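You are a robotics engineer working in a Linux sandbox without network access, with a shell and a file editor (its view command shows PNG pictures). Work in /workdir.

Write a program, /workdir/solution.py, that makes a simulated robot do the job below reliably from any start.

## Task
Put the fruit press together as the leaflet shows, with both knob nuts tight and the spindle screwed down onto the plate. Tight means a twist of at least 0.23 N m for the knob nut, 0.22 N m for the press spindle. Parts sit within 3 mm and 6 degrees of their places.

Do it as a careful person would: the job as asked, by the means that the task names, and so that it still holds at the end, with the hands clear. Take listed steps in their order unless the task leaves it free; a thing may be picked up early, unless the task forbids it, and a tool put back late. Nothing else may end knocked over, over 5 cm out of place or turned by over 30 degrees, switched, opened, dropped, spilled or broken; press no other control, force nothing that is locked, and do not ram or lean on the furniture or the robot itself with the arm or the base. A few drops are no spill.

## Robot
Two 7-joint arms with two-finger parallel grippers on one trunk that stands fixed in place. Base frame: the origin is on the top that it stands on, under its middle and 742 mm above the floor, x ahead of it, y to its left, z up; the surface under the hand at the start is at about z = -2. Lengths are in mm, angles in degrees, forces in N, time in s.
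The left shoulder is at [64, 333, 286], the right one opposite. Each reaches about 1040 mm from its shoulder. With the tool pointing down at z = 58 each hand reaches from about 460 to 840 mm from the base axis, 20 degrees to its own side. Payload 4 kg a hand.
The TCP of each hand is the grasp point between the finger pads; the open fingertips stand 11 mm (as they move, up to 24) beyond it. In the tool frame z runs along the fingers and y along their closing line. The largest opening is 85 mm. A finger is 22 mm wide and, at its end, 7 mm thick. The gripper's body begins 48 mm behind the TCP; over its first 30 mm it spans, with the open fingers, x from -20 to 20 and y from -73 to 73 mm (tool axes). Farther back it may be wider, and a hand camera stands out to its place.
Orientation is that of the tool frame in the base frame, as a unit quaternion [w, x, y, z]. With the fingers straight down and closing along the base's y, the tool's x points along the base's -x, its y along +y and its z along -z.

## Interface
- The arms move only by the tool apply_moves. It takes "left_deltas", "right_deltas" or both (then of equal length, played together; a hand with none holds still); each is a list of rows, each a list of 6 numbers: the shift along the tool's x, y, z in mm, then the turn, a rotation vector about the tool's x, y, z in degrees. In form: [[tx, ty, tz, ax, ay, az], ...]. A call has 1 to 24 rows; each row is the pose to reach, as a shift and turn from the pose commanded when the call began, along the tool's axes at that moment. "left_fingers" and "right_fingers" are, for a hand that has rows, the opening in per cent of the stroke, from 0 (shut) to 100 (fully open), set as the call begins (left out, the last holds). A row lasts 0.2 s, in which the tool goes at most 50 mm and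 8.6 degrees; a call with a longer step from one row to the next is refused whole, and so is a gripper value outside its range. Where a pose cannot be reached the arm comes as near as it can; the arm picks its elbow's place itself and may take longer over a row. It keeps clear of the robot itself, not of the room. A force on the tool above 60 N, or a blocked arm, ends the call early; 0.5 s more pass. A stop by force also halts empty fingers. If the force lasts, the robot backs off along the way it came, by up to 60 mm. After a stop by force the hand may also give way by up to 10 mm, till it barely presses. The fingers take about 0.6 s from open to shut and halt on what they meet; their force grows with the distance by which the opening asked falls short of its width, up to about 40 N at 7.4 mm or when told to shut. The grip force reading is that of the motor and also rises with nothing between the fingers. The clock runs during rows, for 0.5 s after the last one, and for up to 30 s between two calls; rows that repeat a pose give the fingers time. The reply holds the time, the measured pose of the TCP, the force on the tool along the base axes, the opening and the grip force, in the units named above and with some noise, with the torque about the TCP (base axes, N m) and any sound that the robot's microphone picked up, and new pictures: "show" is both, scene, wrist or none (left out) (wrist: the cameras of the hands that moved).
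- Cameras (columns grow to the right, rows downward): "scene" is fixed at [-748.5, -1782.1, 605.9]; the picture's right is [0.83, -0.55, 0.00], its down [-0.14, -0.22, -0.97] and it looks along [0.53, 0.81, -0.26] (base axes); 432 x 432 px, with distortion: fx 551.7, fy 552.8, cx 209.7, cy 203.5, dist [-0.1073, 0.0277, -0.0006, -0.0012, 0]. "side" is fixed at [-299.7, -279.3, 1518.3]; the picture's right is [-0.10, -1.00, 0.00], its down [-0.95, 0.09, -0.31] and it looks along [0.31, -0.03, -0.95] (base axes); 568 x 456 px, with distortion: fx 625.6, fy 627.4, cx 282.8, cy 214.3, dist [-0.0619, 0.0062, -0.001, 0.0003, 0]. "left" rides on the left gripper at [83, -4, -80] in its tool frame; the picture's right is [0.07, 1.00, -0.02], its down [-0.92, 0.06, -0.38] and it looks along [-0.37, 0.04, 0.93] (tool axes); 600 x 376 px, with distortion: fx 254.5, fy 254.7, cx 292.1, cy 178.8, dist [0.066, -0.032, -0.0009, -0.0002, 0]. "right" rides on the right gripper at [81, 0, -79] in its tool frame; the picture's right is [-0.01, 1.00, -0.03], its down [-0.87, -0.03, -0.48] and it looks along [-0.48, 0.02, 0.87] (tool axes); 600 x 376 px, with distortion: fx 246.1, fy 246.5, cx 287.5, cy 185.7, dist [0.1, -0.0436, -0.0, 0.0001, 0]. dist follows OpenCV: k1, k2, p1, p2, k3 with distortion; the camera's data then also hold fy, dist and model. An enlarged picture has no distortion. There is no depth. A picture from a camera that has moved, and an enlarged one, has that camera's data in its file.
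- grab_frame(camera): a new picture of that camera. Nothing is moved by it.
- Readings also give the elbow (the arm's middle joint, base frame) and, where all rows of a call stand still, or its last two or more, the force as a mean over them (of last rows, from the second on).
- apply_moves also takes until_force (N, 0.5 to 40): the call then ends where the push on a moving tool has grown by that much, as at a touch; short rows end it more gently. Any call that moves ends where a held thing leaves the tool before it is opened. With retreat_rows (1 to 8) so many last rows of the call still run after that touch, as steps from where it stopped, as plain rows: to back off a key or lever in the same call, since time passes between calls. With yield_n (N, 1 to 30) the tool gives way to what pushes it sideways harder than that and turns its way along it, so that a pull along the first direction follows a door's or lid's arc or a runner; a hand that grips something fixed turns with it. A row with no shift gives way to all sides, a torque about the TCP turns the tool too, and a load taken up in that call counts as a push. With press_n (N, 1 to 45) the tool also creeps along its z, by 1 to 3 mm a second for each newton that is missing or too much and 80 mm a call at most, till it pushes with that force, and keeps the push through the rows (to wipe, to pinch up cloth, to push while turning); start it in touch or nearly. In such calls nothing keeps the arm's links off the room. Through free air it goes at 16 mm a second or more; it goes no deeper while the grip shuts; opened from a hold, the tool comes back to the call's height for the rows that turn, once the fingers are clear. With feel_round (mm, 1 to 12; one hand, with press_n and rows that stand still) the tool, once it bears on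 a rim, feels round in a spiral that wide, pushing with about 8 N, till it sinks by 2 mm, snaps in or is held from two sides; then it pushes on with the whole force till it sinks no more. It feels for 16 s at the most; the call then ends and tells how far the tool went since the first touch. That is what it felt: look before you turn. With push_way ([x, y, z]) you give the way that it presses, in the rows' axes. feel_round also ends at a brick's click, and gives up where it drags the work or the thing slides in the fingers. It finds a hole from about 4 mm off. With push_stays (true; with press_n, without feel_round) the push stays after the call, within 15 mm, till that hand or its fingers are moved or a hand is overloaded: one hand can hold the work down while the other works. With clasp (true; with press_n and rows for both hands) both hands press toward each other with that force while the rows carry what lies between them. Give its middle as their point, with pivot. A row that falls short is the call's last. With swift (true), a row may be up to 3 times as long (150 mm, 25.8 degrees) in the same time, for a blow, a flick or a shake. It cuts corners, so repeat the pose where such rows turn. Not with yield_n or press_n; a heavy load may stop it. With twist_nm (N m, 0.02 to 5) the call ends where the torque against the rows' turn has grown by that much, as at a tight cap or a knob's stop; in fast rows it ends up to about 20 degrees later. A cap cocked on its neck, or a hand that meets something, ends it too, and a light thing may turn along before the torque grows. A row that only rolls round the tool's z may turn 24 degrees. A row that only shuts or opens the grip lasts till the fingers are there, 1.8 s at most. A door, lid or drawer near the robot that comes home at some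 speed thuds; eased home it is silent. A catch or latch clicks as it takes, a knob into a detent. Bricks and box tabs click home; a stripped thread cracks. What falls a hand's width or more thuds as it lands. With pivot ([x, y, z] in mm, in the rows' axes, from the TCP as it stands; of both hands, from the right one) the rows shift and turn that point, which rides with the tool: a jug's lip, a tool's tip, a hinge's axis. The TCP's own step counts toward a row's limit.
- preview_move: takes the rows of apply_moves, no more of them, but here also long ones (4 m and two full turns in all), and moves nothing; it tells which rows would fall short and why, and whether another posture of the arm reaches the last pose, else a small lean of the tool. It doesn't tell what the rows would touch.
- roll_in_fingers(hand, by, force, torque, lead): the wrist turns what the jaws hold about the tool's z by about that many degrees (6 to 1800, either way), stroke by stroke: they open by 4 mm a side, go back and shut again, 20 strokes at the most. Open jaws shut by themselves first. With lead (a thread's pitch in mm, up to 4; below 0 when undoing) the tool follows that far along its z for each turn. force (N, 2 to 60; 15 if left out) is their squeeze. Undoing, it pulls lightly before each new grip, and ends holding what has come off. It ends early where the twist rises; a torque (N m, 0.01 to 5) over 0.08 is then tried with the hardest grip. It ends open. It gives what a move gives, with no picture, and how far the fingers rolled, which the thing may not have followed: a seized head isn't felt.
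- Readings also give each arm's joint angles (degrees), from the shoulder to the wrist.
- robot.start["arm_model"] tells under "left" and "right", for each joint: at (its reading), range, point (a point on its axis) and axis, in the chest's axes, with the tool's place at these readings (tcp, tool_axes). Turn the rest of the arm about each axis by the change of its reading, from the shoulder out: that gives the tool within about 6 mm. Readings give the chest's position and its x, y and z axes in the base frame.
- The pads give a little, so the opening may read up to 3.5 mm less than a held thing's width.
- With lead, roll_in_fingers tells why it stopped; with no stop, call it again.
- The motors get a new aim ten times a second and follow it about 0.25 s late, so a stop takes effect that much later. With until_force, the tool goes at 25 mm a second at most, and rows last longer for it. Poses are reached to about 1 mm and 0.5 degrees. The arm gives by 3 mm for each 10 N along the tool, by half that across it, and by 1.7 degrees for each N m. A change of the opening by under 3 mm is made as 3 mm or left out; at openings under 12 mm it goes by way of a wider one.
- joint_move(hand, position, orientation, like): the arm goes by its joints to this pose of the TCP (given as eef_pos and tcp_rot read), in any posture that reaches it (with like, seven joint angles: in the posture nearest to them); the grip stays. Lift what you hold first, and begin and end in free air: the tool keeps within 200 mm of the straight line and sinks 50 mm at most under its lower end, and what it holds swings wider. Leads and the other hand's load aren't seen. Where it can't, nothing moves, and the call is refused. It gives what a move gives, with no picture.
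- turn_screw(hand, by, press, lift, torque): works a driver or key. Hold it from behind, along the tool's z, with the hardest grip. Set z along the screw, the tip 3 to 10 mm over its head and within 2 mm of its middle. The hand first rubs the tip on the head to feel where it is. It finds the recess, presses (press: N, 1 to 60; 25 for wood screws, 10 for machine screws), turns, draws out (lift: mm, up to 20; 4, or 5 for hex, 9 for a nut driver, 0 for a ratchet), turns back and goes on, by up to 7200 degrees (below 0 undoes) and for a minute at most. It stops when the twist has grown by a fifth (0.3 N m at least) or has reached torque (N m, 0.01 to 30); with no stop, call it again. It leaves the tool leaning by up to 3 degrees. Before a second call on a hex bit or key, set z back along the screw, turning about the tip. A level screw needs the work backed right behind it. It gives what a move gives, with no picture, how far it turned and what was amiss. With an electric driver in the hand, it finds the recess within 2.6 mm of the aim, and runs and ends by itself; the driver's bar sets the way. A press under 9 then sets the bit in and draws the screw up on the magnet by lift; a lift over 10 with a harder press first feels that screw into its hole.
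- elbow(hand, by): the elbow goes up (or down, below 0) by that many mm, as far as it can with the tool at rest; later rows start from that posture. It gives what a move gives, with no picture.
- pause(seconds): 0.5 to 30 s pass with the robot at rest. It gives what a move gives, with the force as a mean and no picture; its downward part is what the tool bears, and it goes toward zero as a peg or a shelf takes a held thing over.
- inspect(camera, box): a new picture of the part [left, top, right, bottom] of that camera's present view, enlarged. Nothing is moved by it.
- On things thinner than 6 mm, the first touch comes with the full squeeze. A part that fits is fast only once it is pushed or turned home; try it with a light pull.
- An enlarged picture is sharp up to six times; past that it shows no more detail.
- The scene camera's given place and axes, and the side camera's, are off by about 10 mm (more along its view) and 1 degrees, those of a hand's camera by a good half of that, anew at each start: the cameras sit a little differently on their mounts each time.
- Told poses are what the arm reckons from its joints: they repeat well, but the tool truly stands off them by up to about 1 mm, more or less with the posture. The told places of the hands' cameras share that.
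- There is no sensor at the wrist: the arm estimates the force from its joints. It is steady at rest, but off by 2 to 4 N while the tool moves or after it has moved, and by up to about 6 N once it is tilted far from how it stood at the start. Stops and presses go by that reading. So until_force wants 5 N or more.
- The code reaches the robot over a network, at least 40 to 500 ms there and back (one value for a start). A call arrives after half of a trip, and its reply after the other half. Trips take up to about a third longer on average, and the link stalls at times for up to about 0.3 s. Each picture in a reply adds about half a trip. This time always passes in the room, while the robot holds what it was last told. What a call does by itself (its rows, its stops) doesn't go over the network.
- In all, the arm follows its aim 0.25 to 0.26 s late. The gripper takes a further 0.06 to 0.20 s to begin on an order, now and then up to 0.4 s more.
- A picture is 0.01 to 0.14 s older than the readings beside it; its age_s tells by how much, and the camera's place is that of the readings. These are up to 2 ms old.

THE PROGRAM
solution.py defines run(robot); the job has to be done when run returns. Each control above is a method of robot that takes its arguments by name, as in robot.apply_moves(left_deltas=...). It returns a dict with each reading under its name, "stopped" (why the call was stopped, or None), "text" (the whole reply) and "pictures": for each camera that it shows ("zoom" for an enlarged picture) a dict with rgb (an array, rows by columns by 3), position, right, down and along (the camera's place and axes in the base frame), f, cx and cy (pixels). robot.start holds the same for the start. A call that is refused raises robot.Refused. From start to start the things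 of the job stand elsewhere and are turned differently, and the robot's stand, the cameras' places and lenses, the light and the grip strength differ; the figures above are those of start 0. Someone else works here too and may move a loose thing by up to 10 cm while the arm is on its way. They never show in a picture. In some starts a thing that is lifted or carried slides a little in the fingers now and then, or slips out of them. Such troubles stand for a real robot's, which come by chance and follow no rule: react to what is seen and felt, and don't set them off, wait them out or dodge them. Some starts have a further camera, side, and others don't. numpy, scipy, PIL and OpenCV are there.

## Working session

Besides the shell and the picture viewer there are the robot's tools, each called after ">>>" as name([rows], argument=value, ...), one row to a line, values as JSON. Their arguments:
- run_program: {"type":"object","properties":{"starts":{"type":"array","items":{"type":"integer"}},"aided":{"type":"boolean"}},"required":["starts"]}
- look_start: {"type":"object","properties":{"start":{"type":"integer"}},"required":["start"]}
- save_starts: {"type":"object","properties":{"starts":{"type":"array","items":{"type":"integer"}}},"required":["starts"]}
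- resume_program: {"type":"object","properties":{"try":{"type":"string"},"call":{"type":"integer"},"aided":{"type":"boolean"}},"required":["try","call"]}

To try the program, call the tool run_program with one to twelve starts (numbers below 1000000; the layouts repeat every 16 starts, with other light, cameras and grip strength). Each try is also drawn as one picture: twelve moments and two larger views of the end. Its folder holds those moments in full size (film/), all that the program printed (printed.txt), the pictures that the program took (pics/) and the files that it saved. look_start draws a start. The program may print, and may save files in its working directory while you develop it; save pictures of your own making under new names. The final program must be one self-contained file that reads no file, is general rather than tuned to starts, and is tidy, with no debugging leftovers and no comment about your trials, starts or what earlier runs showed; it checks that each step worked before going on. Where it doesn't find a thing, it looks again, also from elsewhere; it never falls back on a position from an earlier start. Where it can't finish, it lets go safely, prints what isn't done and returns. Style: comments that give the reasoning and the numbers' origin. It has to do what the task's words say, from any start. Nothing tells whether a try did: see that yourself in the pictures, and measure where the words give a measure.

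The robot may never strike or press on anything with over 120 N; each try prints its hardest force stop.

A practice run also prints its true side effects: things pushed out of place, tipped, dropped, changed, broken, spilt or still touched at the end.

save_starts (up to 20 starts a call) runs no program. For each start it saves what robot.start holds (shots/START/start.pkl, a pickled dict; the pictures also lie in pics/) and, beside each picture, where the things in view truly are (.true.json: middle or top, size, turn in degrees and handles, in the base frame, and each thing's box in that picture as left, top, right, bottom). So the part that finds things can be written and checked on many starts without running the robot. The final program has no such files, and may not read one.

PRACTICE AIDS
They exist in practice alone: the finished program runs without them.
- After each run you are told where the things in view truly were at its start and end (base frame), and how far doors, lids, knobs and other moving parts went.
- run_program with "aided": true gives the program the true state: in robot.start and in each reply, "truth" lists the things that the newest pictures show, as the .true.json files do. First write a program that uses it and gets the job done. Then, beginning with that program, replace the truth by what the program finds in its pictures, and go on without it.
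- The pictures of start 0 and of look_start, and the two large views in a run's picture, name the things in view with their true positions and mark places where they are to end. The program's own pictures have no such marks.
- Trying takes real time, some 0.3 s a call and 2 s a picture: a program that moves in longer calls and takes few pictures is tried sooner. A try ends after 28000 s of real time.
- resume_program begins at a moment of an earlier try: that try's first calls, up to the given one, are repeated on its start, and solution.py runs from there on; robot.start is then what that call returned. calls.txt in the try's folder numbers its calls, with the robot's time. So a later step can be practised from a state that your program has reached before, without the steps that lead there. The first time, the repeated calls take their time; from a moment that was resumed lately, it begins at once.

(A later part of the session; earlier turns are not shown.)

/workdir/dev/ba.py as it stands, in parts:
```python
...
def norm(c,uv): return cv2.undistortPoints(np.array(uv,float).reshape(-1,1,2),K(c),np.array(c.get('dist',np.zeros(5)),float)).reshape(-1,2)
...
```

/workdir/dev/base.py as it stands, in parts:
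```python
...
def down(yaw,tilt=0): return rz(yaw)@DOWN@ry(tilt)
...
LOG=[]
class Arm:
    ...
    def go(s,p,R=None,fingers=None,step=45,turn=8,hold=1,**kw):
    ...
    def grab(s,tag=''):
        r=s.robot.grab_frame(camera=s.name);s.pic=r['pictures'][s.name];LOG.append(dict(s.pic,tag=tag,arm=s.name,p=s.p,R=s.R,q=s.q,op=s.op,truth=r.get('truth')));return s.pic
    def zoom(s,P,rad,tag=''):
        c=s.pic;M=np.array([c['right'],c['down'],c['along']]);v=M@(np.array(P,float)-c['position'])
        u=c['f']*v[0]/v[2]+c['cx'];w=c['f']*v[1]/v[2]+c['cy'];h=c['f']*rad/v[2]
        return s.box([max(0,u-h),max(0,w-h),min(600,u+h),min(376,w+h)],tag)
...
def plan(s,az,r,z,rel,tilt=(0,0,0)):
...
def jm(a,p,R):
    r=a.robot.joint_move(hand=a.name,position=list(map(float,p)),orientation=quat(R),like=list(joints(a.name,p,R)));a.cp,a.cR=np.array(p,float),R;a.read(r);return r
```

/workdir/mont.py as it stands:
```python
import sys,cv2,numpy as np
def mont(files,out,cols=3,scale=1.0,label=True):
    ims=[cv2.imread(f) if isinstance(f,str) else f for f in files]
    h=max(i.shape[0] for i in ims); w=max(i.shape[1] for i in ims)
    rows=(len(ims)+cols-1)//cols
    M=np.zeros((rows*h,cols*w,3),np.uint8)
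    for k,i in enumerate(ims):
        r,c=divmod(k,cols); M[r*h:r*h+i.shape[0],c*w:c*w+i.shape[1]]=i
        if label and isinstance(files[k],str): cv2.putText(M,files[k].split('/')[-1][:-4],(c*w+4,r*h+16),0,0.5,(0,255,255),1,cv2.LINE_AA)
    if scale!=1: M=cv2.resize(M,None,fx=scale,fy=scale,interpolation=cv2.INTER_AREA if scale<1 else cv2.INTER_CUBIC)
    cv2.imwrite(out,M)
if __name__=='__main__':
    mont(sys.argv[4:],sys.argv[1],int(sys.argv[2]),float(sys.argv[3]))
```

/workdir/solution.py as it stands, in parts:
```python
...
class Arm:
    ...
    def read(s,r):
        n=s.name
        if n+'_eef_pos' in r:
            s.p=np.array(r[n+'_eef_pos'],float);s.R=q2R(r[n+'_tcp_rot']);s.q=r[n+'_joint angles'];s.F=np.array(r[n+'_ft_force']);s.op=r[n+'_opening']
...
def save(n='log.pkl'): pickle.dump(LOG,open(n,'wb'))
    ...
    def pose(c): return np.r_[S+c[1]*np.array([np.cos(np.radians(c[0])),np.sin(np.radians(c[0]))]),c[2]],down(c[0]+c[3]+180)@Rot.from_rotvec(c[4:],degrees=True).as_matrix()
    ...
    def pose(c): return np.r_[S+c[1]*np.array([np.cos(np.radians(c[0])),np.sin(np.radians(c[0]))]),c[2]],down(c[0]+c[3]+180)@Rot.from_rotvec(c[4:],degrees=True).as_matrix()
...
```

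```bash
cd /workdir; mkdir -p src
cat > src/10_geometry.py <<'E'
import cv2
import numpy as np
from scipy import fft
from scipy.optimize import least_squares
from scipy.spatial.transform import Rotation

UP = np.array([0.0, 0.0, 1.0])


class Trouble(Exception):
    """A step did not work; the message tells what was seen or felt."""


# ------------------------------------------------------------------------------ geometry

def wrap(angle, period=360.0):
    return (angle + period / 2) % period - period / 2


def unit(v):
    return v / np.maximum(np.linalg.norm(v, axis=-1, keepdims=True), 1e-9)


def bearing(v):
    return float(np.degrees(np.arctan2(v[1], v[0])))


def heading(angle):
    return np.array([np.cos(np.radians(angle)), np.sin(np.radians(angle)), 0.0])


def turn(x=0.0, y=0.0, z=0.0):
    """The matrix of a rotation vector given in degrees."""
    return cv2.Rodrigues(np.radians(np.array([x, y, z], float)))[0]


def turn_vector(matrix):
    return Rotation.from_matrix(matrix).as_rotvec(degrees=True)


class Pose:
    """A place and its axes; `a @ b` chains two poses, `a(points)` maps points."""

    def __init__(self, p=(0, 0, 0), R=np.eye(3)):
        self.p, self.R = np.array(p, float), np.array(R, float)

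    def __matmul__(self, other):
        return Pose(self(other.p), self.R @ other.R)

    def __call__(self, points):
        return np.asarray(points, float) @ self.R.T + self.p

    def inverse(self):
        return Pose(-self.R.T @ self.p, self.R.T)

    def shifted(self, by):
        return Pose(self.p + by, self.R)

    def raised(self, by):
        return self.shifted(by * UP)

    def spun(self, angle):
        """The same place, turned about the vertical."""
        return Pose(self.p, turn(z=angle) @ self.R)

    @property
    def yaw(self):
        return bearing(self.R[:, 0])

    @property
    def lean(self):
        """The angle between the z axis and the upward vertical."""
        return float(np.degrees(np.arccos(np.clip(self.R[2, 2], -1, 1))))


def upright(p, yaw=0.0):
    return Pose(p, turn(z=yaw))


E
cat > src/20_view.py <<'E'
# ------------------------------------------------------------------------------ pictures

class View:
    """A hand camera's picture. `mount` is the correction to the camera's told pose."""

    def __init__(self, picture, mount, tool):
        self.rgb = np.asarray(picture["rgb"], np.uint8)
        axes = np.array([picture["right"], picture["down"], picture["along"]], float).T
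        self.told = Pose(picture["position"], Rotation.from_matrix(axes).as_matrix())
        self.eye = self.told @ mount
        self.tool = tool
        self.f = np.array([picture["f"], picture.get("fy", picture["f"])], float)
        # cx and cy count from the picture's corner, array indices from a pixel's middle.
        self.centre = np.array([picture["cx"], picture["cy"]], float) - 0.5
        self.dist = np.array(picture.get("dist", np.zeros(5)), float)
        self.size = np.array(self.rgb.shape[1::-1])

    def project(self, points):
        v = (np.asarray(points, float) - self.eye.p) @ self.eye.R
        n = v[..., :2] / np.maximum(v[..., 2:], 1.0)
        if self.dist.any():
            k1, k2, p1, p2, _ = self.dist
            x, y = np.clip(n[..., 0], -2, 2), np.clip(n[..., 1], -2, 2)
            r2 = np.minimum(x * x + y * y, 3.0)  # the polynomial folds back outside the picture
            n = n * (1 + k1 * r2 + k2 * r2 * r2)[..., None] + np.stack(
                [2 * p1 * x * y + p2 * (r2 + 2 * x * x), p1 * (r2 + 2 * y * y) + 2 * p2 * x * y], -1)
        return n * self.f + self.centre

    def contains(self, pixels, border=0.0):
        return ((pixels >= border) & (pixels <= self.size - 1 - border)).all(-1)

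    def rays(self, pixels):
        """Unit directions of pixels, in the camera's own axes."""
        matrix = np.array([[self.f[0], 0, self.centre[0]], [0, self.f[1], self.centre[1]], [0, 0, 1]])
        flat = cv2.undistortPoints(np.reshape(pixels, (-1, 1, 2)).astype(float), matrix, self.dist)
        return unit(np.c_[flat[:, 0], np.ones(len(flat))])

    def colours(self, pixels):
        """The colours at a two-dimensional array of pixels."""
        return cv2.remap(self.rgb.astype(np.float32), pixels.astype(np.float32), None,
                         cv2.INTER_LINEAR, borderMode=cv2.BORDER_REPLICATE)

    def fingers(self):
        """Mask of the open fingers, from their stated size with 10 mm to spare."""
        mask = np.zeros(self.rgb.shape[:2], np.uint8)
        for side in (-1, 1):
            corners = [(x, side * y, z) for x in (-21, 21) for y, z in ((33, 21), (66, 21), (0, -45), (95, -45))]
            hull = cv2.convexHull(self.project(self.tool(corners)).astype(np.int32))
            cv2.fillConvexPoly(mask, hull, 1)
        return mask


def calibrate(views):
    """The mount correction under which rays to the same landmarks meet best.

    Returns it with the number of landmark pairs that agree with it."""
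    sift = cv2.SIFT_create(nfeatures=900, contrastThreshold=0.02, enable_precise_upscale=True)
    marks = []
    for view in views:
        points, looks = sift.detectAndCompute(cv2.cvtColor(view.rgb, cv2.COLOR_RGB2GRAY), 1 - view.fingers())
        if len(points) >= 10:
            marks.append((view, view.rays(np.array([k.pt for k in points])), looks))

    def gaps(mount, pair):
        """The angle (mrad) by which each two rays miss one plane, and whether they converge."""
        first, second, a, b = pair
        first, second = first.told @ mount, second.told @ mount
        a, b, base = a @ first.R.T, b @ second.R.T, second.p - first.p
        na, nb = np.cross(base, a), np.cross(base, b)
        return 1000 * (na * b).sum(1) / np.sqrt((na * na + nb * nb).sum(1)), (a - b) @ base > 0

    pairs = []
    for i, (first, a, looks_a) in enumerate(marks):
        for second, b, looks_b in marks[:i]:
            found = np.array([(m.queryIdx, m.trainIdx) for m, n in cv2.BFMatcher().knnMatch(looks_a, looks_b, k=2)
                              if m.distance < 0.8 * n.distance], int).reshape(-1, 2)
            gap, ahead = gaps(Pose(), (first, second, a[found[:, 0]], b[found[:, 1]]))
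            found = found[ahead & (np.abs(gap) < 60)]  # the told mount explains no larger miss
            if len(found) >= 8 and np.linalg.norm(first.told.p - second.told.p) > 30:
                pairs.append((first, second, a[found[:, 0]], b[found[:, 1]]))

    def misses(x):
        mount = Pose(x[:3], turn(*x[3:]))
        return np.concatenate([gaps(mount, pair)[0] for pair in pairs] + [x / 10])

    x = np.zeros(6)
    for softness in (10, 3, 1):  # one pixel is about 4 mrad
        x = least_squares(misses, x, loss="cauchy", f_scale=softness, xtol=1e-4).x
    return Pose(x[:3], turn(*x[3:])), int((np.abs(misses(x)) < 3).sum())


E
cat > dev/data.py <<'E'
import glob,pickle,os,sys,json,time
src=''.join(open(f).read() for f in sorted(glob.glob('/workdir/src/*.py')))
exec(compile(src,'src','exec'))
sys.path.append('/workdir')
from mont import mont
np.set_printoptions(suppress=True,precision=2,linewidth=200)
def load(run):
    L=pickle.load(open(f'{run}/log.pkl','rb'))
    for c in L:
        if c['rgb'].ndim<3:c['rgb']=cv2.imdecode(c['rgb'],1)
    return L
SUR={int(r.split('start')[1]):r for r in glob.glob('/workdir/runs/00[89]_start*')}
def mounts(k,force=False):
    f=f'/workdir/dev/mount{k}.npy'
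    if force or not os.path.exists(f):
        L=load(SUR[k]);M=[]
        for a in('left','right'):
            t=time.time();V=[View(c,Pose(),Pose(c['p'],c['R'])) for c in L if c['arm']==a]
            m,n=calibrate(V);M.append(np.r_[m.p,turn_vector(m.R)]);print(k,a,M[-1],n,round(time.time()-t,1))
        np.save(f,M)
    return {a:Pose(x[:3],turn(*x[3:])) for a,x in zip(('left','right'),np.load(f))}
def views(k,run=None):
    M=mounts(k);V=[]
    for c in load(run or SUR[k]):
        v=View(c,M[c['arm']],Pose(c['p'],c['R']));v.tag=c['tag'];v.arm=c['arm'];v.truth=c.get('truth');V.append(v)
    return V
def tri(obs):
    A=np.zeros((3,3));b=np.zeros(3)
    for v,uv in obs:
        d=v.eye.R@v.rays(np.array([uv]))[0];Q=np.eye(3)-np.outer(d,d);A+=Q;b+=Q@v.eye.p
    P=np.linalg.solve(A,b);return P,np.array([np.linalg.norm(v.project(P)-uv) for v,uv in obs])
def onz(v,uv,z):
    d=v.eye.R@v.rays(np.array([uv]))[0];return v.eye.p+d*(z-v.eye.p[2])/d[2]
def filev(f,mount):
    c=json.load(open(f[:-4]+'.json'));c['rgb']=cv2.imread(f)[:,:,::-1].copy();return View(c,mount,None)
def ortho(v,pose,half,res):
    g=np.mgrid[-half[1]:half[1]:res,-half[0]:half[0]:res]
    return v.colours(v.project(pose(np.stack([g[1],-g[0],0*g[0]],-1)))).astype(np.uint8)[:,:,::-1].copy()
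E
cd dev; python3 - <<'E'
from data import *
for k in sorted(SUR): mounts(k)
M=mounts(8)
f=lambda n:filev(f'../runs/005_start8/pics/{n:03d}_zoom.png',M['right'])
a,b,c,d,e=f(67),f(71),f(78),f(86),f(74)
for n,o in dict(bolt1=[(a,(157,132)),(c,(252,313))],bolt2=[(a,(397,73)),(c,(215,78))],bolt3=[(a,(420,255)),(c,(402,53)),(b,(461,113))],bolt4=[(a,(206,300)),(c,(412,295)),(b,(316,277))],stud1=[(a,(466,199)),(b,(429,178)),(c,(328,22))],stud2=[(a,(131,271)),(d,(246,49))]).items(): print(n,*tri(o))
E
```

```text
0 left [ 5.37 -1.15  4.51  0.94 -0.76 -0.14] 1961 1.5
0 right [-6.79  1.4  -0.46 -0.34 -0.98 -0.1 ] 2837 1.9
1 left [ 0.51 -2.79  8.57 -0.31 -0.22  0.11] 1603 1.8
1 right [-4.39 -3.11  0.06 -0.19 -0.09 -0.06] 514 1.6
2 left [ 5.86  7.87 -5.65  0.07  0.26  0.52] 1892 1.9
2 right [ 9.67  2.75 -2.08  0.86 -0.51  0.77] 928 1.3
3 left [ 1.66 -4.1  11.09  0.24 -0.23 -0.02] 1697 1.9
3 right [ 4.43  5.28  7.93  0.28 -0.33 -0.09] 937 2.0
4 left [-0.12  1.96  7.23  0.29 -0.01 -0.08] 911 2.8
4 right [-0.08 -5.69 -7.97 -0.2   0.43 -0.18] 2942 2.2
5 left [ 1.23  0.46 -0.62 -0.04 -0.03 -0.32] 1657 1.5
5 right [-4.66  1.41 -2.11 -0.26 -0.27  0.48] 2225 2.1
6 left [-0.53  6.34 -2.22 -0.41  0.02  0.12] 2985 1.8
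6 right [ 3.74  1.79  5.18  0.47 -0.11 -0.53] 570 1.2
7 left [  9.25  -2.93 -11.39  -0.35  -0.54  -0.27] 1324 1.4
7 right [-6.85 -8.28  2.84 -0.26  0.04  0.04] 1665 1.7
8 left [ 2.17 -4.93  8.09 -0.53  0.27  0.3 ] 1952 1.7
8 right [-2.91 -0.8  -0.57 -0.06 -0.25 -0.57] 2461 2.3
9 left [  1.6   -6.06 -13.22  -0.23   0.32  -0.08] 1600 1.5
9 right [-1.53  4.63 -4.4  -0.14 -0.15 -0.01] 3168 1.8
11 left [-3.52 -4.79 -0.29 -0.07 -0.78  0.28] 1770 1.3
11 right [-1.98 -1.17  4.28 -0.17 -0.18 -0.2 ] 2893 2.1
12 left [  2.86  -5.72 -12.15  -0.05  -0.3   -0.15] 2385 1.3
12 right [-1.75  0.57  6.45 -0.16  0.35  0.19] 1876 1.7
13 left [-3.58 -0.29 -0.55 -0.27 -0.47 -0.41] 1236 1.8
13 right [ 0.19  4.88  2.8  -0.25  0.29 -0.1 ] 1169 2.3
14 left [-1.17 -2.63  1.27 -0.22  0.12 -0.19] 1697 1.4
14 right [ 1.83  0.54 20.02 -0.38  0.54 -0.26] 2112 2.3
bolt1 [421.5  -51.15  23.21] [0.27 0.23]
bolt2 [ 449.09 -245.66   23.89] [0.35 0.33]
bolt3 [ 301.47 -267.41   12.81] [0.25 0.87 0.73]
bolt4 [273.72 -69.33  12.77] [0.32 1.26 0.83]
stud1 [ 368.76 -253.64  178.39] [1.21 0.09 1.26]
stud2 [342.65 -64.24 176.35] [1.08 1.38]
```

```bash
cd /workdir; cat > dev/e6.py <<'E'
def run(robot):
    A=[Arm(robot,'left'),Arm(robot,'right')];L,R=A
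    jm(R,*plan(R,-30,400,300,0)[-1]);jm(L,[322,58,170],down(-100))
    for s in A:
        s.go(s.cp,fingers=0,hold=4);s.grab('shut');s.zoom(s.p+s.R@[11,0,15],15,'shut')
        s.go(s.cp,fingers=100,hold=4);s.grab('open')
        for y in(-45,45):s.zoom(s.p+s.R@[8,y,5],15,'open')
    for z,yaws in((170,(-100,-190,-280,-370)),(260,(-370,-190))):
        for yaw in yaws:
            jm(L,[322,58,z],down(yaw));L.go(L.cp);L.grab('ring');L.zoom([322,58,10],85,'ring')
    for yaw,t in((134,-30),(134,15)):
        Rm=down(yaw,t);jm(L,np.array([322,58,10])-Rm@[0,0,190],Rm);L.go(L.cp);L.grab('ring');L.zoom([322,58,10],85,'ring')
    for yaw in (100,190,260):
        jm(L,[130,28,230],down(yaw));L.go(L.cp);L.grab('beam');L.zoom([108,28,15],110,'beam');L.zoom([108,28,15],25,'bush');L.zoom([108+16.5,28-94,15],25,'hole')
    jm(L,[380,330,330],down(180))
    C=np.array([355.7,-159,0]);u=np.array([13.05,-94.7,0])
    for yaw,t in((120,0),(210,0),(300,0),(210,-30),(290,-30)):
        Rm=down(yaw,t);jm(R,C+[0,0,60]-Rm@[0,0,210 if t==0 else 240],Rm);R.go(R.cp);R.grab('base');R.zoom(C+[0,0,20],95,'pan')
        for sg in(-1,1):
            try:R.zoom(C+sg*u+[0,0,160],25,'stud')
            except robot.Refused:pass
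    for c in LOG:c['rgb']=cv2.imencode('.png',c['rgb'])[1]
    save()
E
cat dev/base.py dev/e6.py > solution.py
```

```text
(no output)
```

>>> run_program(starts=[8], aided=true)

```text
start 8: the program ran to its end; ended at 147 s after 97 calls; force stops 0; side effects: none; picture: runs/010_start8/film.png
truly, at the start (base frame, mm): stave ring middle [322.0, 58.0, 3.0], turned -86.0 degrees; stave middle [230.0, -349.0, 51.0], turned 84.0 degrees; stave middle [225.0, -395.0, 51.0], turned 84.0 degrees; stave middle [221.0, -441.0, 51.0], turned 80.0 degrees; stave middle [216.0, -487.0, 51.0], turned 84.0 degrees; stave middle [288.0, -355.0, 51.0], turned -96.0 degrees; stave middle [283.0, -401.0, 51.0], turned -96.0 degrees; stave middle [278.0, -447.0, 51.0], turned -96.0 degrees; stave middle [274.0, -493.0, 51.0], turned -96.0 degrees; iron hoop middle [414.0, -638.0, 3.0], turned -47.0 degrees; pressing plate middle [336.0, 247.0, 40.0], turned -30.0 degrees; cross beam middle [108.0, 28.0, 7.0], turned -80.0 degrees; knob nut middle [214.0, 224.0, 1.0], turned -53.0 degrees; knob nut middle [301.0, 355.0, 1.0], turned -95.0 degrees; press spindle middle [409.0, -445.0, 42.0], turned 148.0 degrees; leaflet middle [613.0, -226.0, 126.0], turned -97.0 degrees
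truly, at the end (base frame, mm): stave ring middle [322.0, 58.0, 3.0], turned -86.0 degrees; stave middle [230.0, -349.0, 51.0], turned 84.0 degrees; stave middle [225.0, -395.0, 51.0], turned 84.0 degrees; stave middle [221.0, -441.0, 51.0], turned 80.0 degrees; stave middle [216.0, -487.0, 51.0], turned 84.0 degrees; stave middle [288.0, -355.0, 51.0], turned -96.0 degrees; stave middle [283.0, -401.0, 51.0], turned -96.0 degrees; stave middle [278.0, -447.0, 51.0], turned -96.0 degrees; stave middle [274.0, -493.0, 51.0], turned -96.0 degrees; iron hoop middle [414.0, -638.0, 3.0], turned -47.0 degrees; pressing plate middle [336.0, 247.0, 40.0], turned -30.0 degrees; cross beam middle [108.0, 28.0, 7.0], turned -80.0 degrees; knob nut middle [214.0, 224.0, 1.0], turned -53.0 degrees; knob nut middle [301.0, 355.0, 1.0], turned -95.0 degrees; press spindle middle [409.0, -445.0, 42.0], turned 148.0 degrees; juice funnel middle [584.0, 456.0, 58.0], turned -82.0 degrees
```

```bash
cd /workdir/dev; python3 - <<'E'
from data import *
V=[v for v in views(8,'../runs/010_start8') if not v.dist.any()]
print([(i,v.tag) for i,v in enumerate(V)])
mont([v.rgb[:,:,::-1] for v in V if v.tag in('shut','open')]+[v.rgb[:,:,::-1] for v in V if v.tag in('stud',)][-4:]+[v.rgb[:,:,::-1] for v in V if v.tag in('bush','hole')][:2],'../v/a.png',3,0.9)
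E
```

```text
[(0, 'shut'), (1, 'open'), (2, 'open'), (3, 'shut'), (4, 'open'), (5, 'open'), (6, 'ring'), (7, 'ring'), (8, 'ring'), (9, 'ring'), (10, 'ring'), (11, 'ring'), (12, 'ring'), (13, 'ring'), (14, 'beam'), (15, 'bush'), (16, 'hole'), (17, 'beam'), (18, 'bush'), (19, 'hole'), (20, 'beam'), (21, 'bush'), (22, 'hole'), (23, 'pan'), (24, 'stud'), (25, 'stud'), (26, 'pan'), (27, 'stud'), (28, 'stud'), (29, 'pan'), (30, 'stud'), (31, 'stud'), (32, 'pan'), (33, 'stud'), (34, 'stud'), (35, 'pan'), (36, 'stud'), (37, 'stud')]
```

View /workdir/v/a.png

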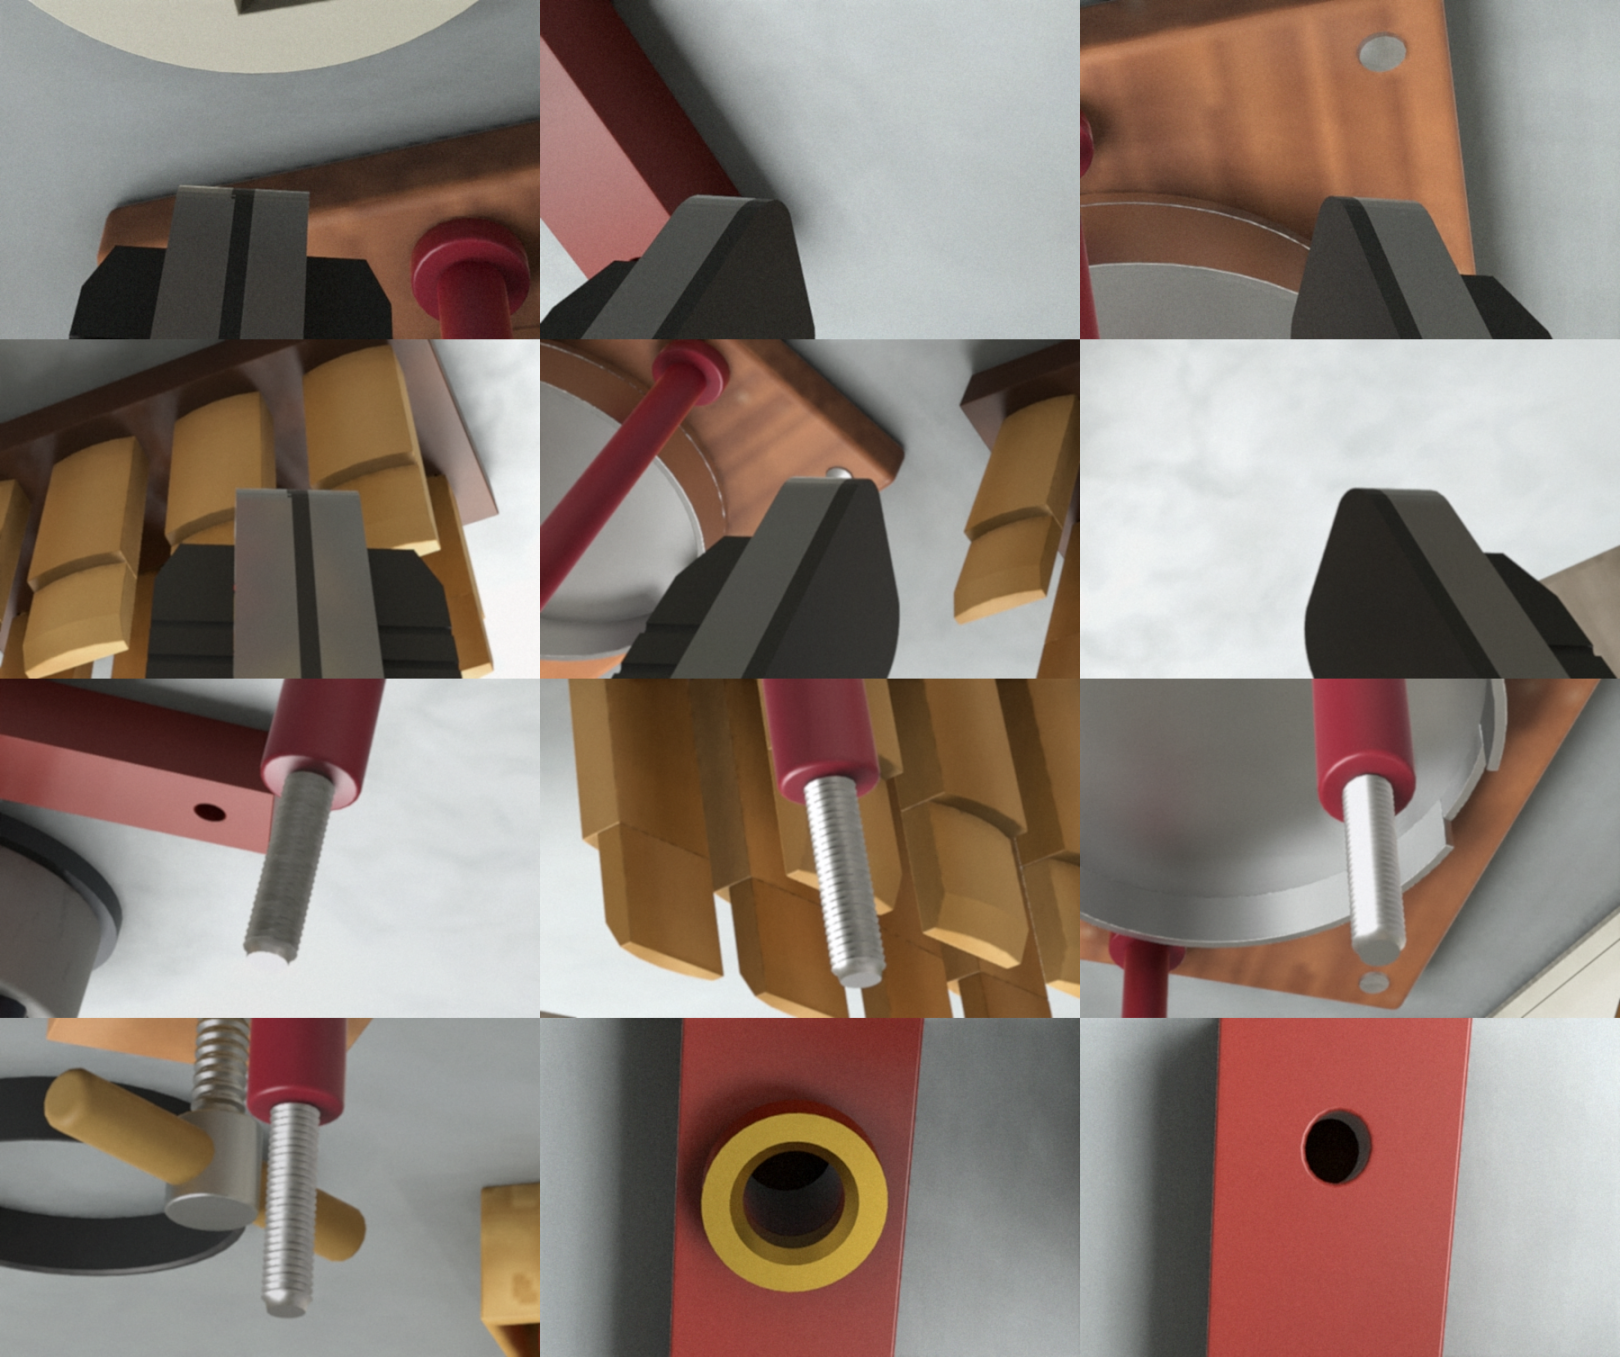

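```bash
cd /workdir; cat > src/30_edges.py <<'E'
# ------------------------------------------------------------------------------ outlines
# An outline is an array with one row for each sample: its point, its direction and a cue.
# The inside lies to the left of the direction, and the cue holds the weights of red, green
# and blue by which the inside exceeds the outside. Differences survive any colour cast.

BRIGHT = np.array([0.4, 0.4, 0.4])
DARK = -BRIGHT
WARM = np.array([1.0, 0.0, -1.0])
RED = np.array([1.0, -1.0, 0.0])
YELLOW = np.array([0.0, 1.0, -1.0])
ANY = np.zeros(3)


def edge(points, directions, cue):
    return np.c_[points, unit(directions), np.tile(cue, (len(points), 1))]


def line(a, b, cue, step=3.0):
    a, b = np.array(a, float), np.array(b, float)
    count = max(2, int(round(np.linalg.norm(b - a) / step)))
    share = (np.arange(count)[:, None] + 0.75) / (count + 0.5)
    return edge(a + share * (b - a), np.tile(b - a, (count, 1)), cue)


def polygon(corners, cue, step=3.0):
    corners = np.array(corners, float)
    return np.vstack([line(a, b, cue, step) for a, b in zip(corners, np.roll(corners, -1, 0))])


def rectangle(centre, length, width, cue, yaw=0.0, step=3.0):
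    corners = np.array([(1, 1, 0), (-1, 1, 0), (-1, -1, 0), (1, -1, 0)]) * (length / 2, width / 2, 0)
    return polygon(upright(centre, yaw)(corners), cue, step)


def arc(centre, radius, cue, middle=0.0, span=360.0, count=36):
    a = np.radians(middle + span * ((np.arange(count) + 0.5) / count - 0.5))
    return edge(centre + radius * np.c_[np.cos(a), np.sin(a), 0 * a], np.c_[-np.sin(a), np.cos(a), 0 * a], cue)


def rod(a, b, radius, eye, cue, step=3.0):
    """The two flanks that a cylinder from a to b shows to the eye."""
    a, b = np.array(a, float), np.array(b, float)
    side = np.cross(b - a, eye - a)
    side = unit(side) * radius / np.sqrt(max(0.5, 1 - (radius * np.linalg.norm(b - a)) ** 2 / (side @ side + 1e-9)))
    return np.vstack([line(a + side, b + side, cue, step), line(b - side, a - side, cue, step)])


def moved(outline, pose, scale=1.0):
    return np.c_[pose(scale * outline[:, :3]), outline[:, 3:6] @ pose.R.T, outline[:, 6:]]


def edges_near(view, outline, reach):
    """Searches `reach` mm to both sides of each sample for colour steps that suit its cue.

    Gives the samples' pixels, their outward normals in mm per pixel, and the offsets (mm)
    and strengths (0 to 1) of the best steps."""
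    pixels = view.project(outline[:, :3])
    along = unit(view.project(outline[:, :3] + 0.1 * outline[:, 3:6]) - pixels)
    out = np.c_[-along[:, 1], along[:, 0]]
    per_mm = view.f[0] / np.maximum((outline[:, :3] - view.eye.p) @ view.eye.R[:, 2], 30)
    spacing = np.maximum(0.5, reach * per_mm / 24)
    across = spacing[:, None, None] * np.arange(-28, 29)[:, None] * out[:, None]
    strip = pixels[:, None, None] + np.array([-2.4, -1.2, 0, 1.2, 2.4])[:, None, None] * along[:, None, None]
    profile = view.colours((strip + across[:, None]).reshape(len(pixels), -1, 2))
    profile = cv2.GaussianBlur(profile.reshape(len(pixels), 5, -1, 3).mean(1), (7, 1), 1.3)
    drop = profile[:, :-4] - profile[:, 4:]
    cue = outline[:, None, 6:]
    step = np.where(cue.any(-1), (drop * cue).sum(-1), 0.7 * np.linalg.norm(drop, axis=-1))
    before, here, after = step[:, :-2], step[:, 1:-1], step[:, 2:]
    place = np.arange(-25, 26) + 0.5 * (before - after) / np.minimum(before - 2 * here + after, -1e-6)
    # Steps under 3 grey levels are grain; from about 20 on, one is as good as another.
    height = np.where((here > before) & (here >= after), np.maximum(here - 3, 0), 0)
    height *= view.contains(pixels, 4)[:, None]
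    best = np.argsort(-height, axis=1)[:, :4]
    height, place = np.take_along_axis(height, best, 1), np.take_along_axis(place, best, 1)
    strength = height / (0.5 * height + 0.5 * height[:, :1] + 6)
    return pixels, out / per_mm[:, None], np.clip(place, -26, 26) * (spacing / per_mm)[:, None], strength


def settle(trace, views, spread, reach, fine=0.3):
    """Finds the x for which the outlines trace(x, view) lie on the edges of all views.

    `spread` is how far each entry of x may be from zero. The tolerance shrinks from `reach`
    to `fine` mm, so that the outline as a whole decides which edges are its own. Returns x
    and, for each view, the support (0 to 1) of each sample, NaN where it is out of sight."""
    spread = np.array(spread, float)
    x = np.zeros(len(spread))
    for width in (reach, max(reach / 3, 4 * fine)):
        slopes, offsets, strengths, seen = [], [], [], []
        for view in views:
            pixels, out, offset, strength = edges_near(view, trace(x, view), width)
            slopes.append(np.stack([100 * ((view.project(trace(x + nudge, view)[:, :3]) - pixels) * out).sum(1)
                                    for nudge in np.diag(spread / 100)], 1))
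            offsets.append(offset)
            strengths.append(strength)
            seen.append(view.contains(pixels, 4))
        slope, offset, strength = np.vstack(slopes), np.vstack(offsets), np.vstack(strengths)
        so_far, change = x / np.maximum(spread, 1e-9), np.zeros(len(x))
        for tolerance in np.r_[np.geomspace(width / 2, fine, 16), [fine] * 4]:
            miss = offset - (slope @ change)[:, None]
            pull = strength * np.exp(-0.5 * (miss / tolerance) ** 2)
            share = pull / (pull.sum(1, keepdims=True) + 0.3)
            # Neighbouring samples err alike, so five of them count as one against the spread.
            weighted = slope.T / (5 * tolerance ** 2)
            change += np.linalg.solve((weighted * share.sum(1)) @ slope + np.eye(len(x)),
                                      weighted @ (share * miss).sum(1) - so_far - change)
        x = x + change * spread
    support = np.where(np.concatenate(seen), (strength * (np.abs(miss) < 2 * fine)).max(1) > 0.3, np.nan)
    return x, np.split(support, np.cumsum([len(s) for s in seen])[:-1])


E
cat >> dev/data.py <<'E'
def draw(v,o,sup=None,z=1):
    im=cv2.resize(v.rgb[:,:,::-1],None,fx=z,fy=z,interpolation=cv2.INTER_CUBIC).copy()
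    for i,p in enumerate(v.project(o[:,:3])):
        if abs(p).max()<5000:cv2.circle(im,tuple(np.round(((p+.5)*z-.5)*16).astype(int).tolist()),18,(0,255,0) if sup is None or sup[i]>0 else (0,0,255),-1,cv2.LINE_AA,4)
    return im
def measure(shape,pose,V,par,free=(3,3,3,0,0,2),s=0.924,reach=5,show=None,cols=3,z=1,ps=1.5):
    names=list(par)
    for it in range(2):
        p0=np.array([par[n] for n in names],float)
        def trace(x,v): return moved(shape(pose.inverse()(v.eye.p)/s,**dict(zip(names,p0+x[6:]))),pose@Pose(x[:3],turn(*x[3:6])),s)
        x,sup=settle(trace,V,list(free)+[ps]*len(names),reach if it==0 else 2)
        ims=[draw(v,trace(x,v),u,z) for v,u in zip(V,sup)]
        pose=pose@Pose(x[:3],turn(*x[3:6]));par=dict(zip(names,(p0+x[6:]).round(2).tolist()))
    print(pose.p,round(pose.yaw,2),round(pose.lean,2),par,np.array([np.nanmean(u) for u in sup]))
    if show:mont(ims,show,cols)
    return pose,ims
_line=line
def fixcounts(n=6):
    global line
    def line(a,b,cue,step=3.0):
        return _line(a,b,cue,np.linalg.norm(np.subtract(b,a))/(n*3/step))
E
cd dev; cat > m1.py <<'E'
import data;data.fixcounts()
from data import *
A=[v for v in views(8,'../runs/010_start8') if not v.dist.any()]
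V=[v for v in A if v.tag=='ring']
def ring(eye,ro=74,ri=40,rs=52,sl=25,sw=10,bw=17):
    return np.vstack([arc((0,0,0),ro,BRIGHT,count=60),arc((0,0,0),ri,DARK,0,140),arc((0,0,0),ri,DARK,180,140)]+[rectangle(rs*heading(a),sw,sl,DARK,a) for a in range(0,360,45)]+[line((bw/2,-35,0),(bw/2,35,0),BRIGHT),line((-bw/2,35,0),(-bw/2,-35,0),BRIGHT)])
p,ims=measure(ring,upright((322,58,14),4),V,dict(ro=74,ri=40,rs=52,sl=25,sw=10,bw=17),free=(3,3,3,1,1,2))
for v in V:measure(ring,p,[v],dict(ro=74,ri=40,rs=52,sl=25,sw=10,bw=17),free=(2,2,0,0,0,1),reach=3)
V=[v for v in A if v.tag in('beam','bush','hole')]
def beam(eye,L=244,W=36,hx=104,hr=4.8,bz=8,br=13,bi=9):
    return np.vstack([rectangle((0,0,0),L,W,ANY,step=1),arc((hx,0,0),hr,DARK),arc((-hx,0,0),hr,DARK),arc((0,0,bz),br,YELLOW),arc((0,0,bz),bi,ANY)])
p,im2=measure(beam,upright((108,28,14),-80),V,dict(L=244,W=36,hx=104,hr=4.8,bz=8,br=13,bi=9))
V=[v for v in A if v.tag in('pan','stud')]
def press(eye,pr=8.5,px=104,sr=4,ro=80,ri=77,rz=22,bx=81,by=108,L=244,W=190,cr=13,cz=6):
    o=[arc((0,0,rz),ro,ANY,90,140),arc((0,0,rz),ro,ANY,-90,140),arc((0,0,rz),ri,ANY,90,140),arc((0,0,rz),ri,ANY,-90,140),rectangle((0,0,0),W,L,ANY)]
    for g in(-1,1):
        o+=[rod((0,g*px,40),(0,g*px,135),pr,eye,RED,1),rod((0,g*px,152),(0,g*px,175),sr,eye,ANY,2),arc((0,g*px,cz),cr,RED,bearing((0,g*px,0)-eye),240)]
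        o+=[arc((h*bx,g*by,0.5),5.5,-WARM,count=12) for h in(-1,1)]
    return np.vstack(o)
p,im3=measure(press,upright((355.7,-159,11),7.9),V,dict(pr=8.5,px=104,sr=4,ro=80,ri=77,rz=22,bx=81,by=108,L=244,W=190,cr=13,cz=6))
mont(ims[-2:]+im2[:1]+im3[6:],'../v/a.png',3,0.9)
E
python3 m1.py
```

```text
[316.62  57.92  12.91] 2.77 0.05 {'ro': 73.28, 'ri': 45.77, 'rs': 51.97, 'sl': 25.28, 'sw': 9.98, 'bw': 16.31} [0.19 0.17 0.17 0.18 0.17 0.2  0.19 0.21]
[311.75  57.67  12.91] 2.79 0.05 {'ro': 73.78, 'ri': 40.87, 'rs': 51.93, 'sl': 25.34, 'sw': 9.9, 'bw': 15.59} [1.]
[311.85  57.79  12.91] 2.81 0.05 {'ro': 73.76, 'ri': 40.9, 'rs': 51.93, 'sl': 25.36, 'sw': 9.91, 'bw': 15.6} [1.]
[312.04  57.48  12.91] 2.82 0.05 {'ro': 73.88, 'ri': 40.88, 'rs': 52.0, 'sl': 25.37, 'sw': 9.89, 'bw': 15.96} [0.99]
[311.89  57.64  12.91] 2.82 0.05 {'ro': 73.88, 'ri': 40.89, 'rs': 51.99, 'sl': 25.38, 'sw': 9.93, 'bw': 15.9} [1.]
[311.73  57.36  12.91] 2.81 0.05 {'ro': 73.85, 'ri': 40.86, 'rs': 51.98, 'sl': 25.37, 'sw': 9.91, 'bw': 15.86} [1.]
[311.66  57.64  12.91] 2.82 0.05 {'ro': 73.85, 'ri': 40.93, 'rs': 51.99, 'sl': 25.37, 'sw': 9.91, 'bw': 15.65} [1.]
[311.97  57.62  12.91] 2.84 0.05 {'ro': 73.79, 'ri': 40.9, 'rs': 51.97, 'sl': 25.28, 'sw': 9.9, 'bw': 15.61} [1.]
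[312.04  57.58  12.91] 2.8 0.05 {'ro': 73.83, 'ri': 40.92, 'rs': 52.01, 'sl': 25.34, 'sw': 9.92, 'bw': 15.82} [0.99]
[107.9   27.71  14.34] -80.11 0.0 {'L': 243.09, 'W': 35.54, 'hx': 102.8, 'hr': 4.65, 'bz': 7.86, 'br': 14.12, 'bi': 9.61} [1.   1.   1.   0.96 0.93 1.   0.96 1.   1.  ]
[ 355.2  -158.79   12.23] 7.89 0.0 {'pr': 7.88, 'px': 103.43, 'sr': 3.91, 'ro': 79.76, 'ri': 79.76, 'rz': 24.1, 'bx': 82.18, 'by': 106.83, 'L': 245.52, 'W': 190.56, 'cr': 13.95, 'cz': 7.42} [0.75 0.76 0.56 0.75 0.55 0.97 0.78 0.63 1.   0.7  1.   1.   0.54 0.58 0.95]
```

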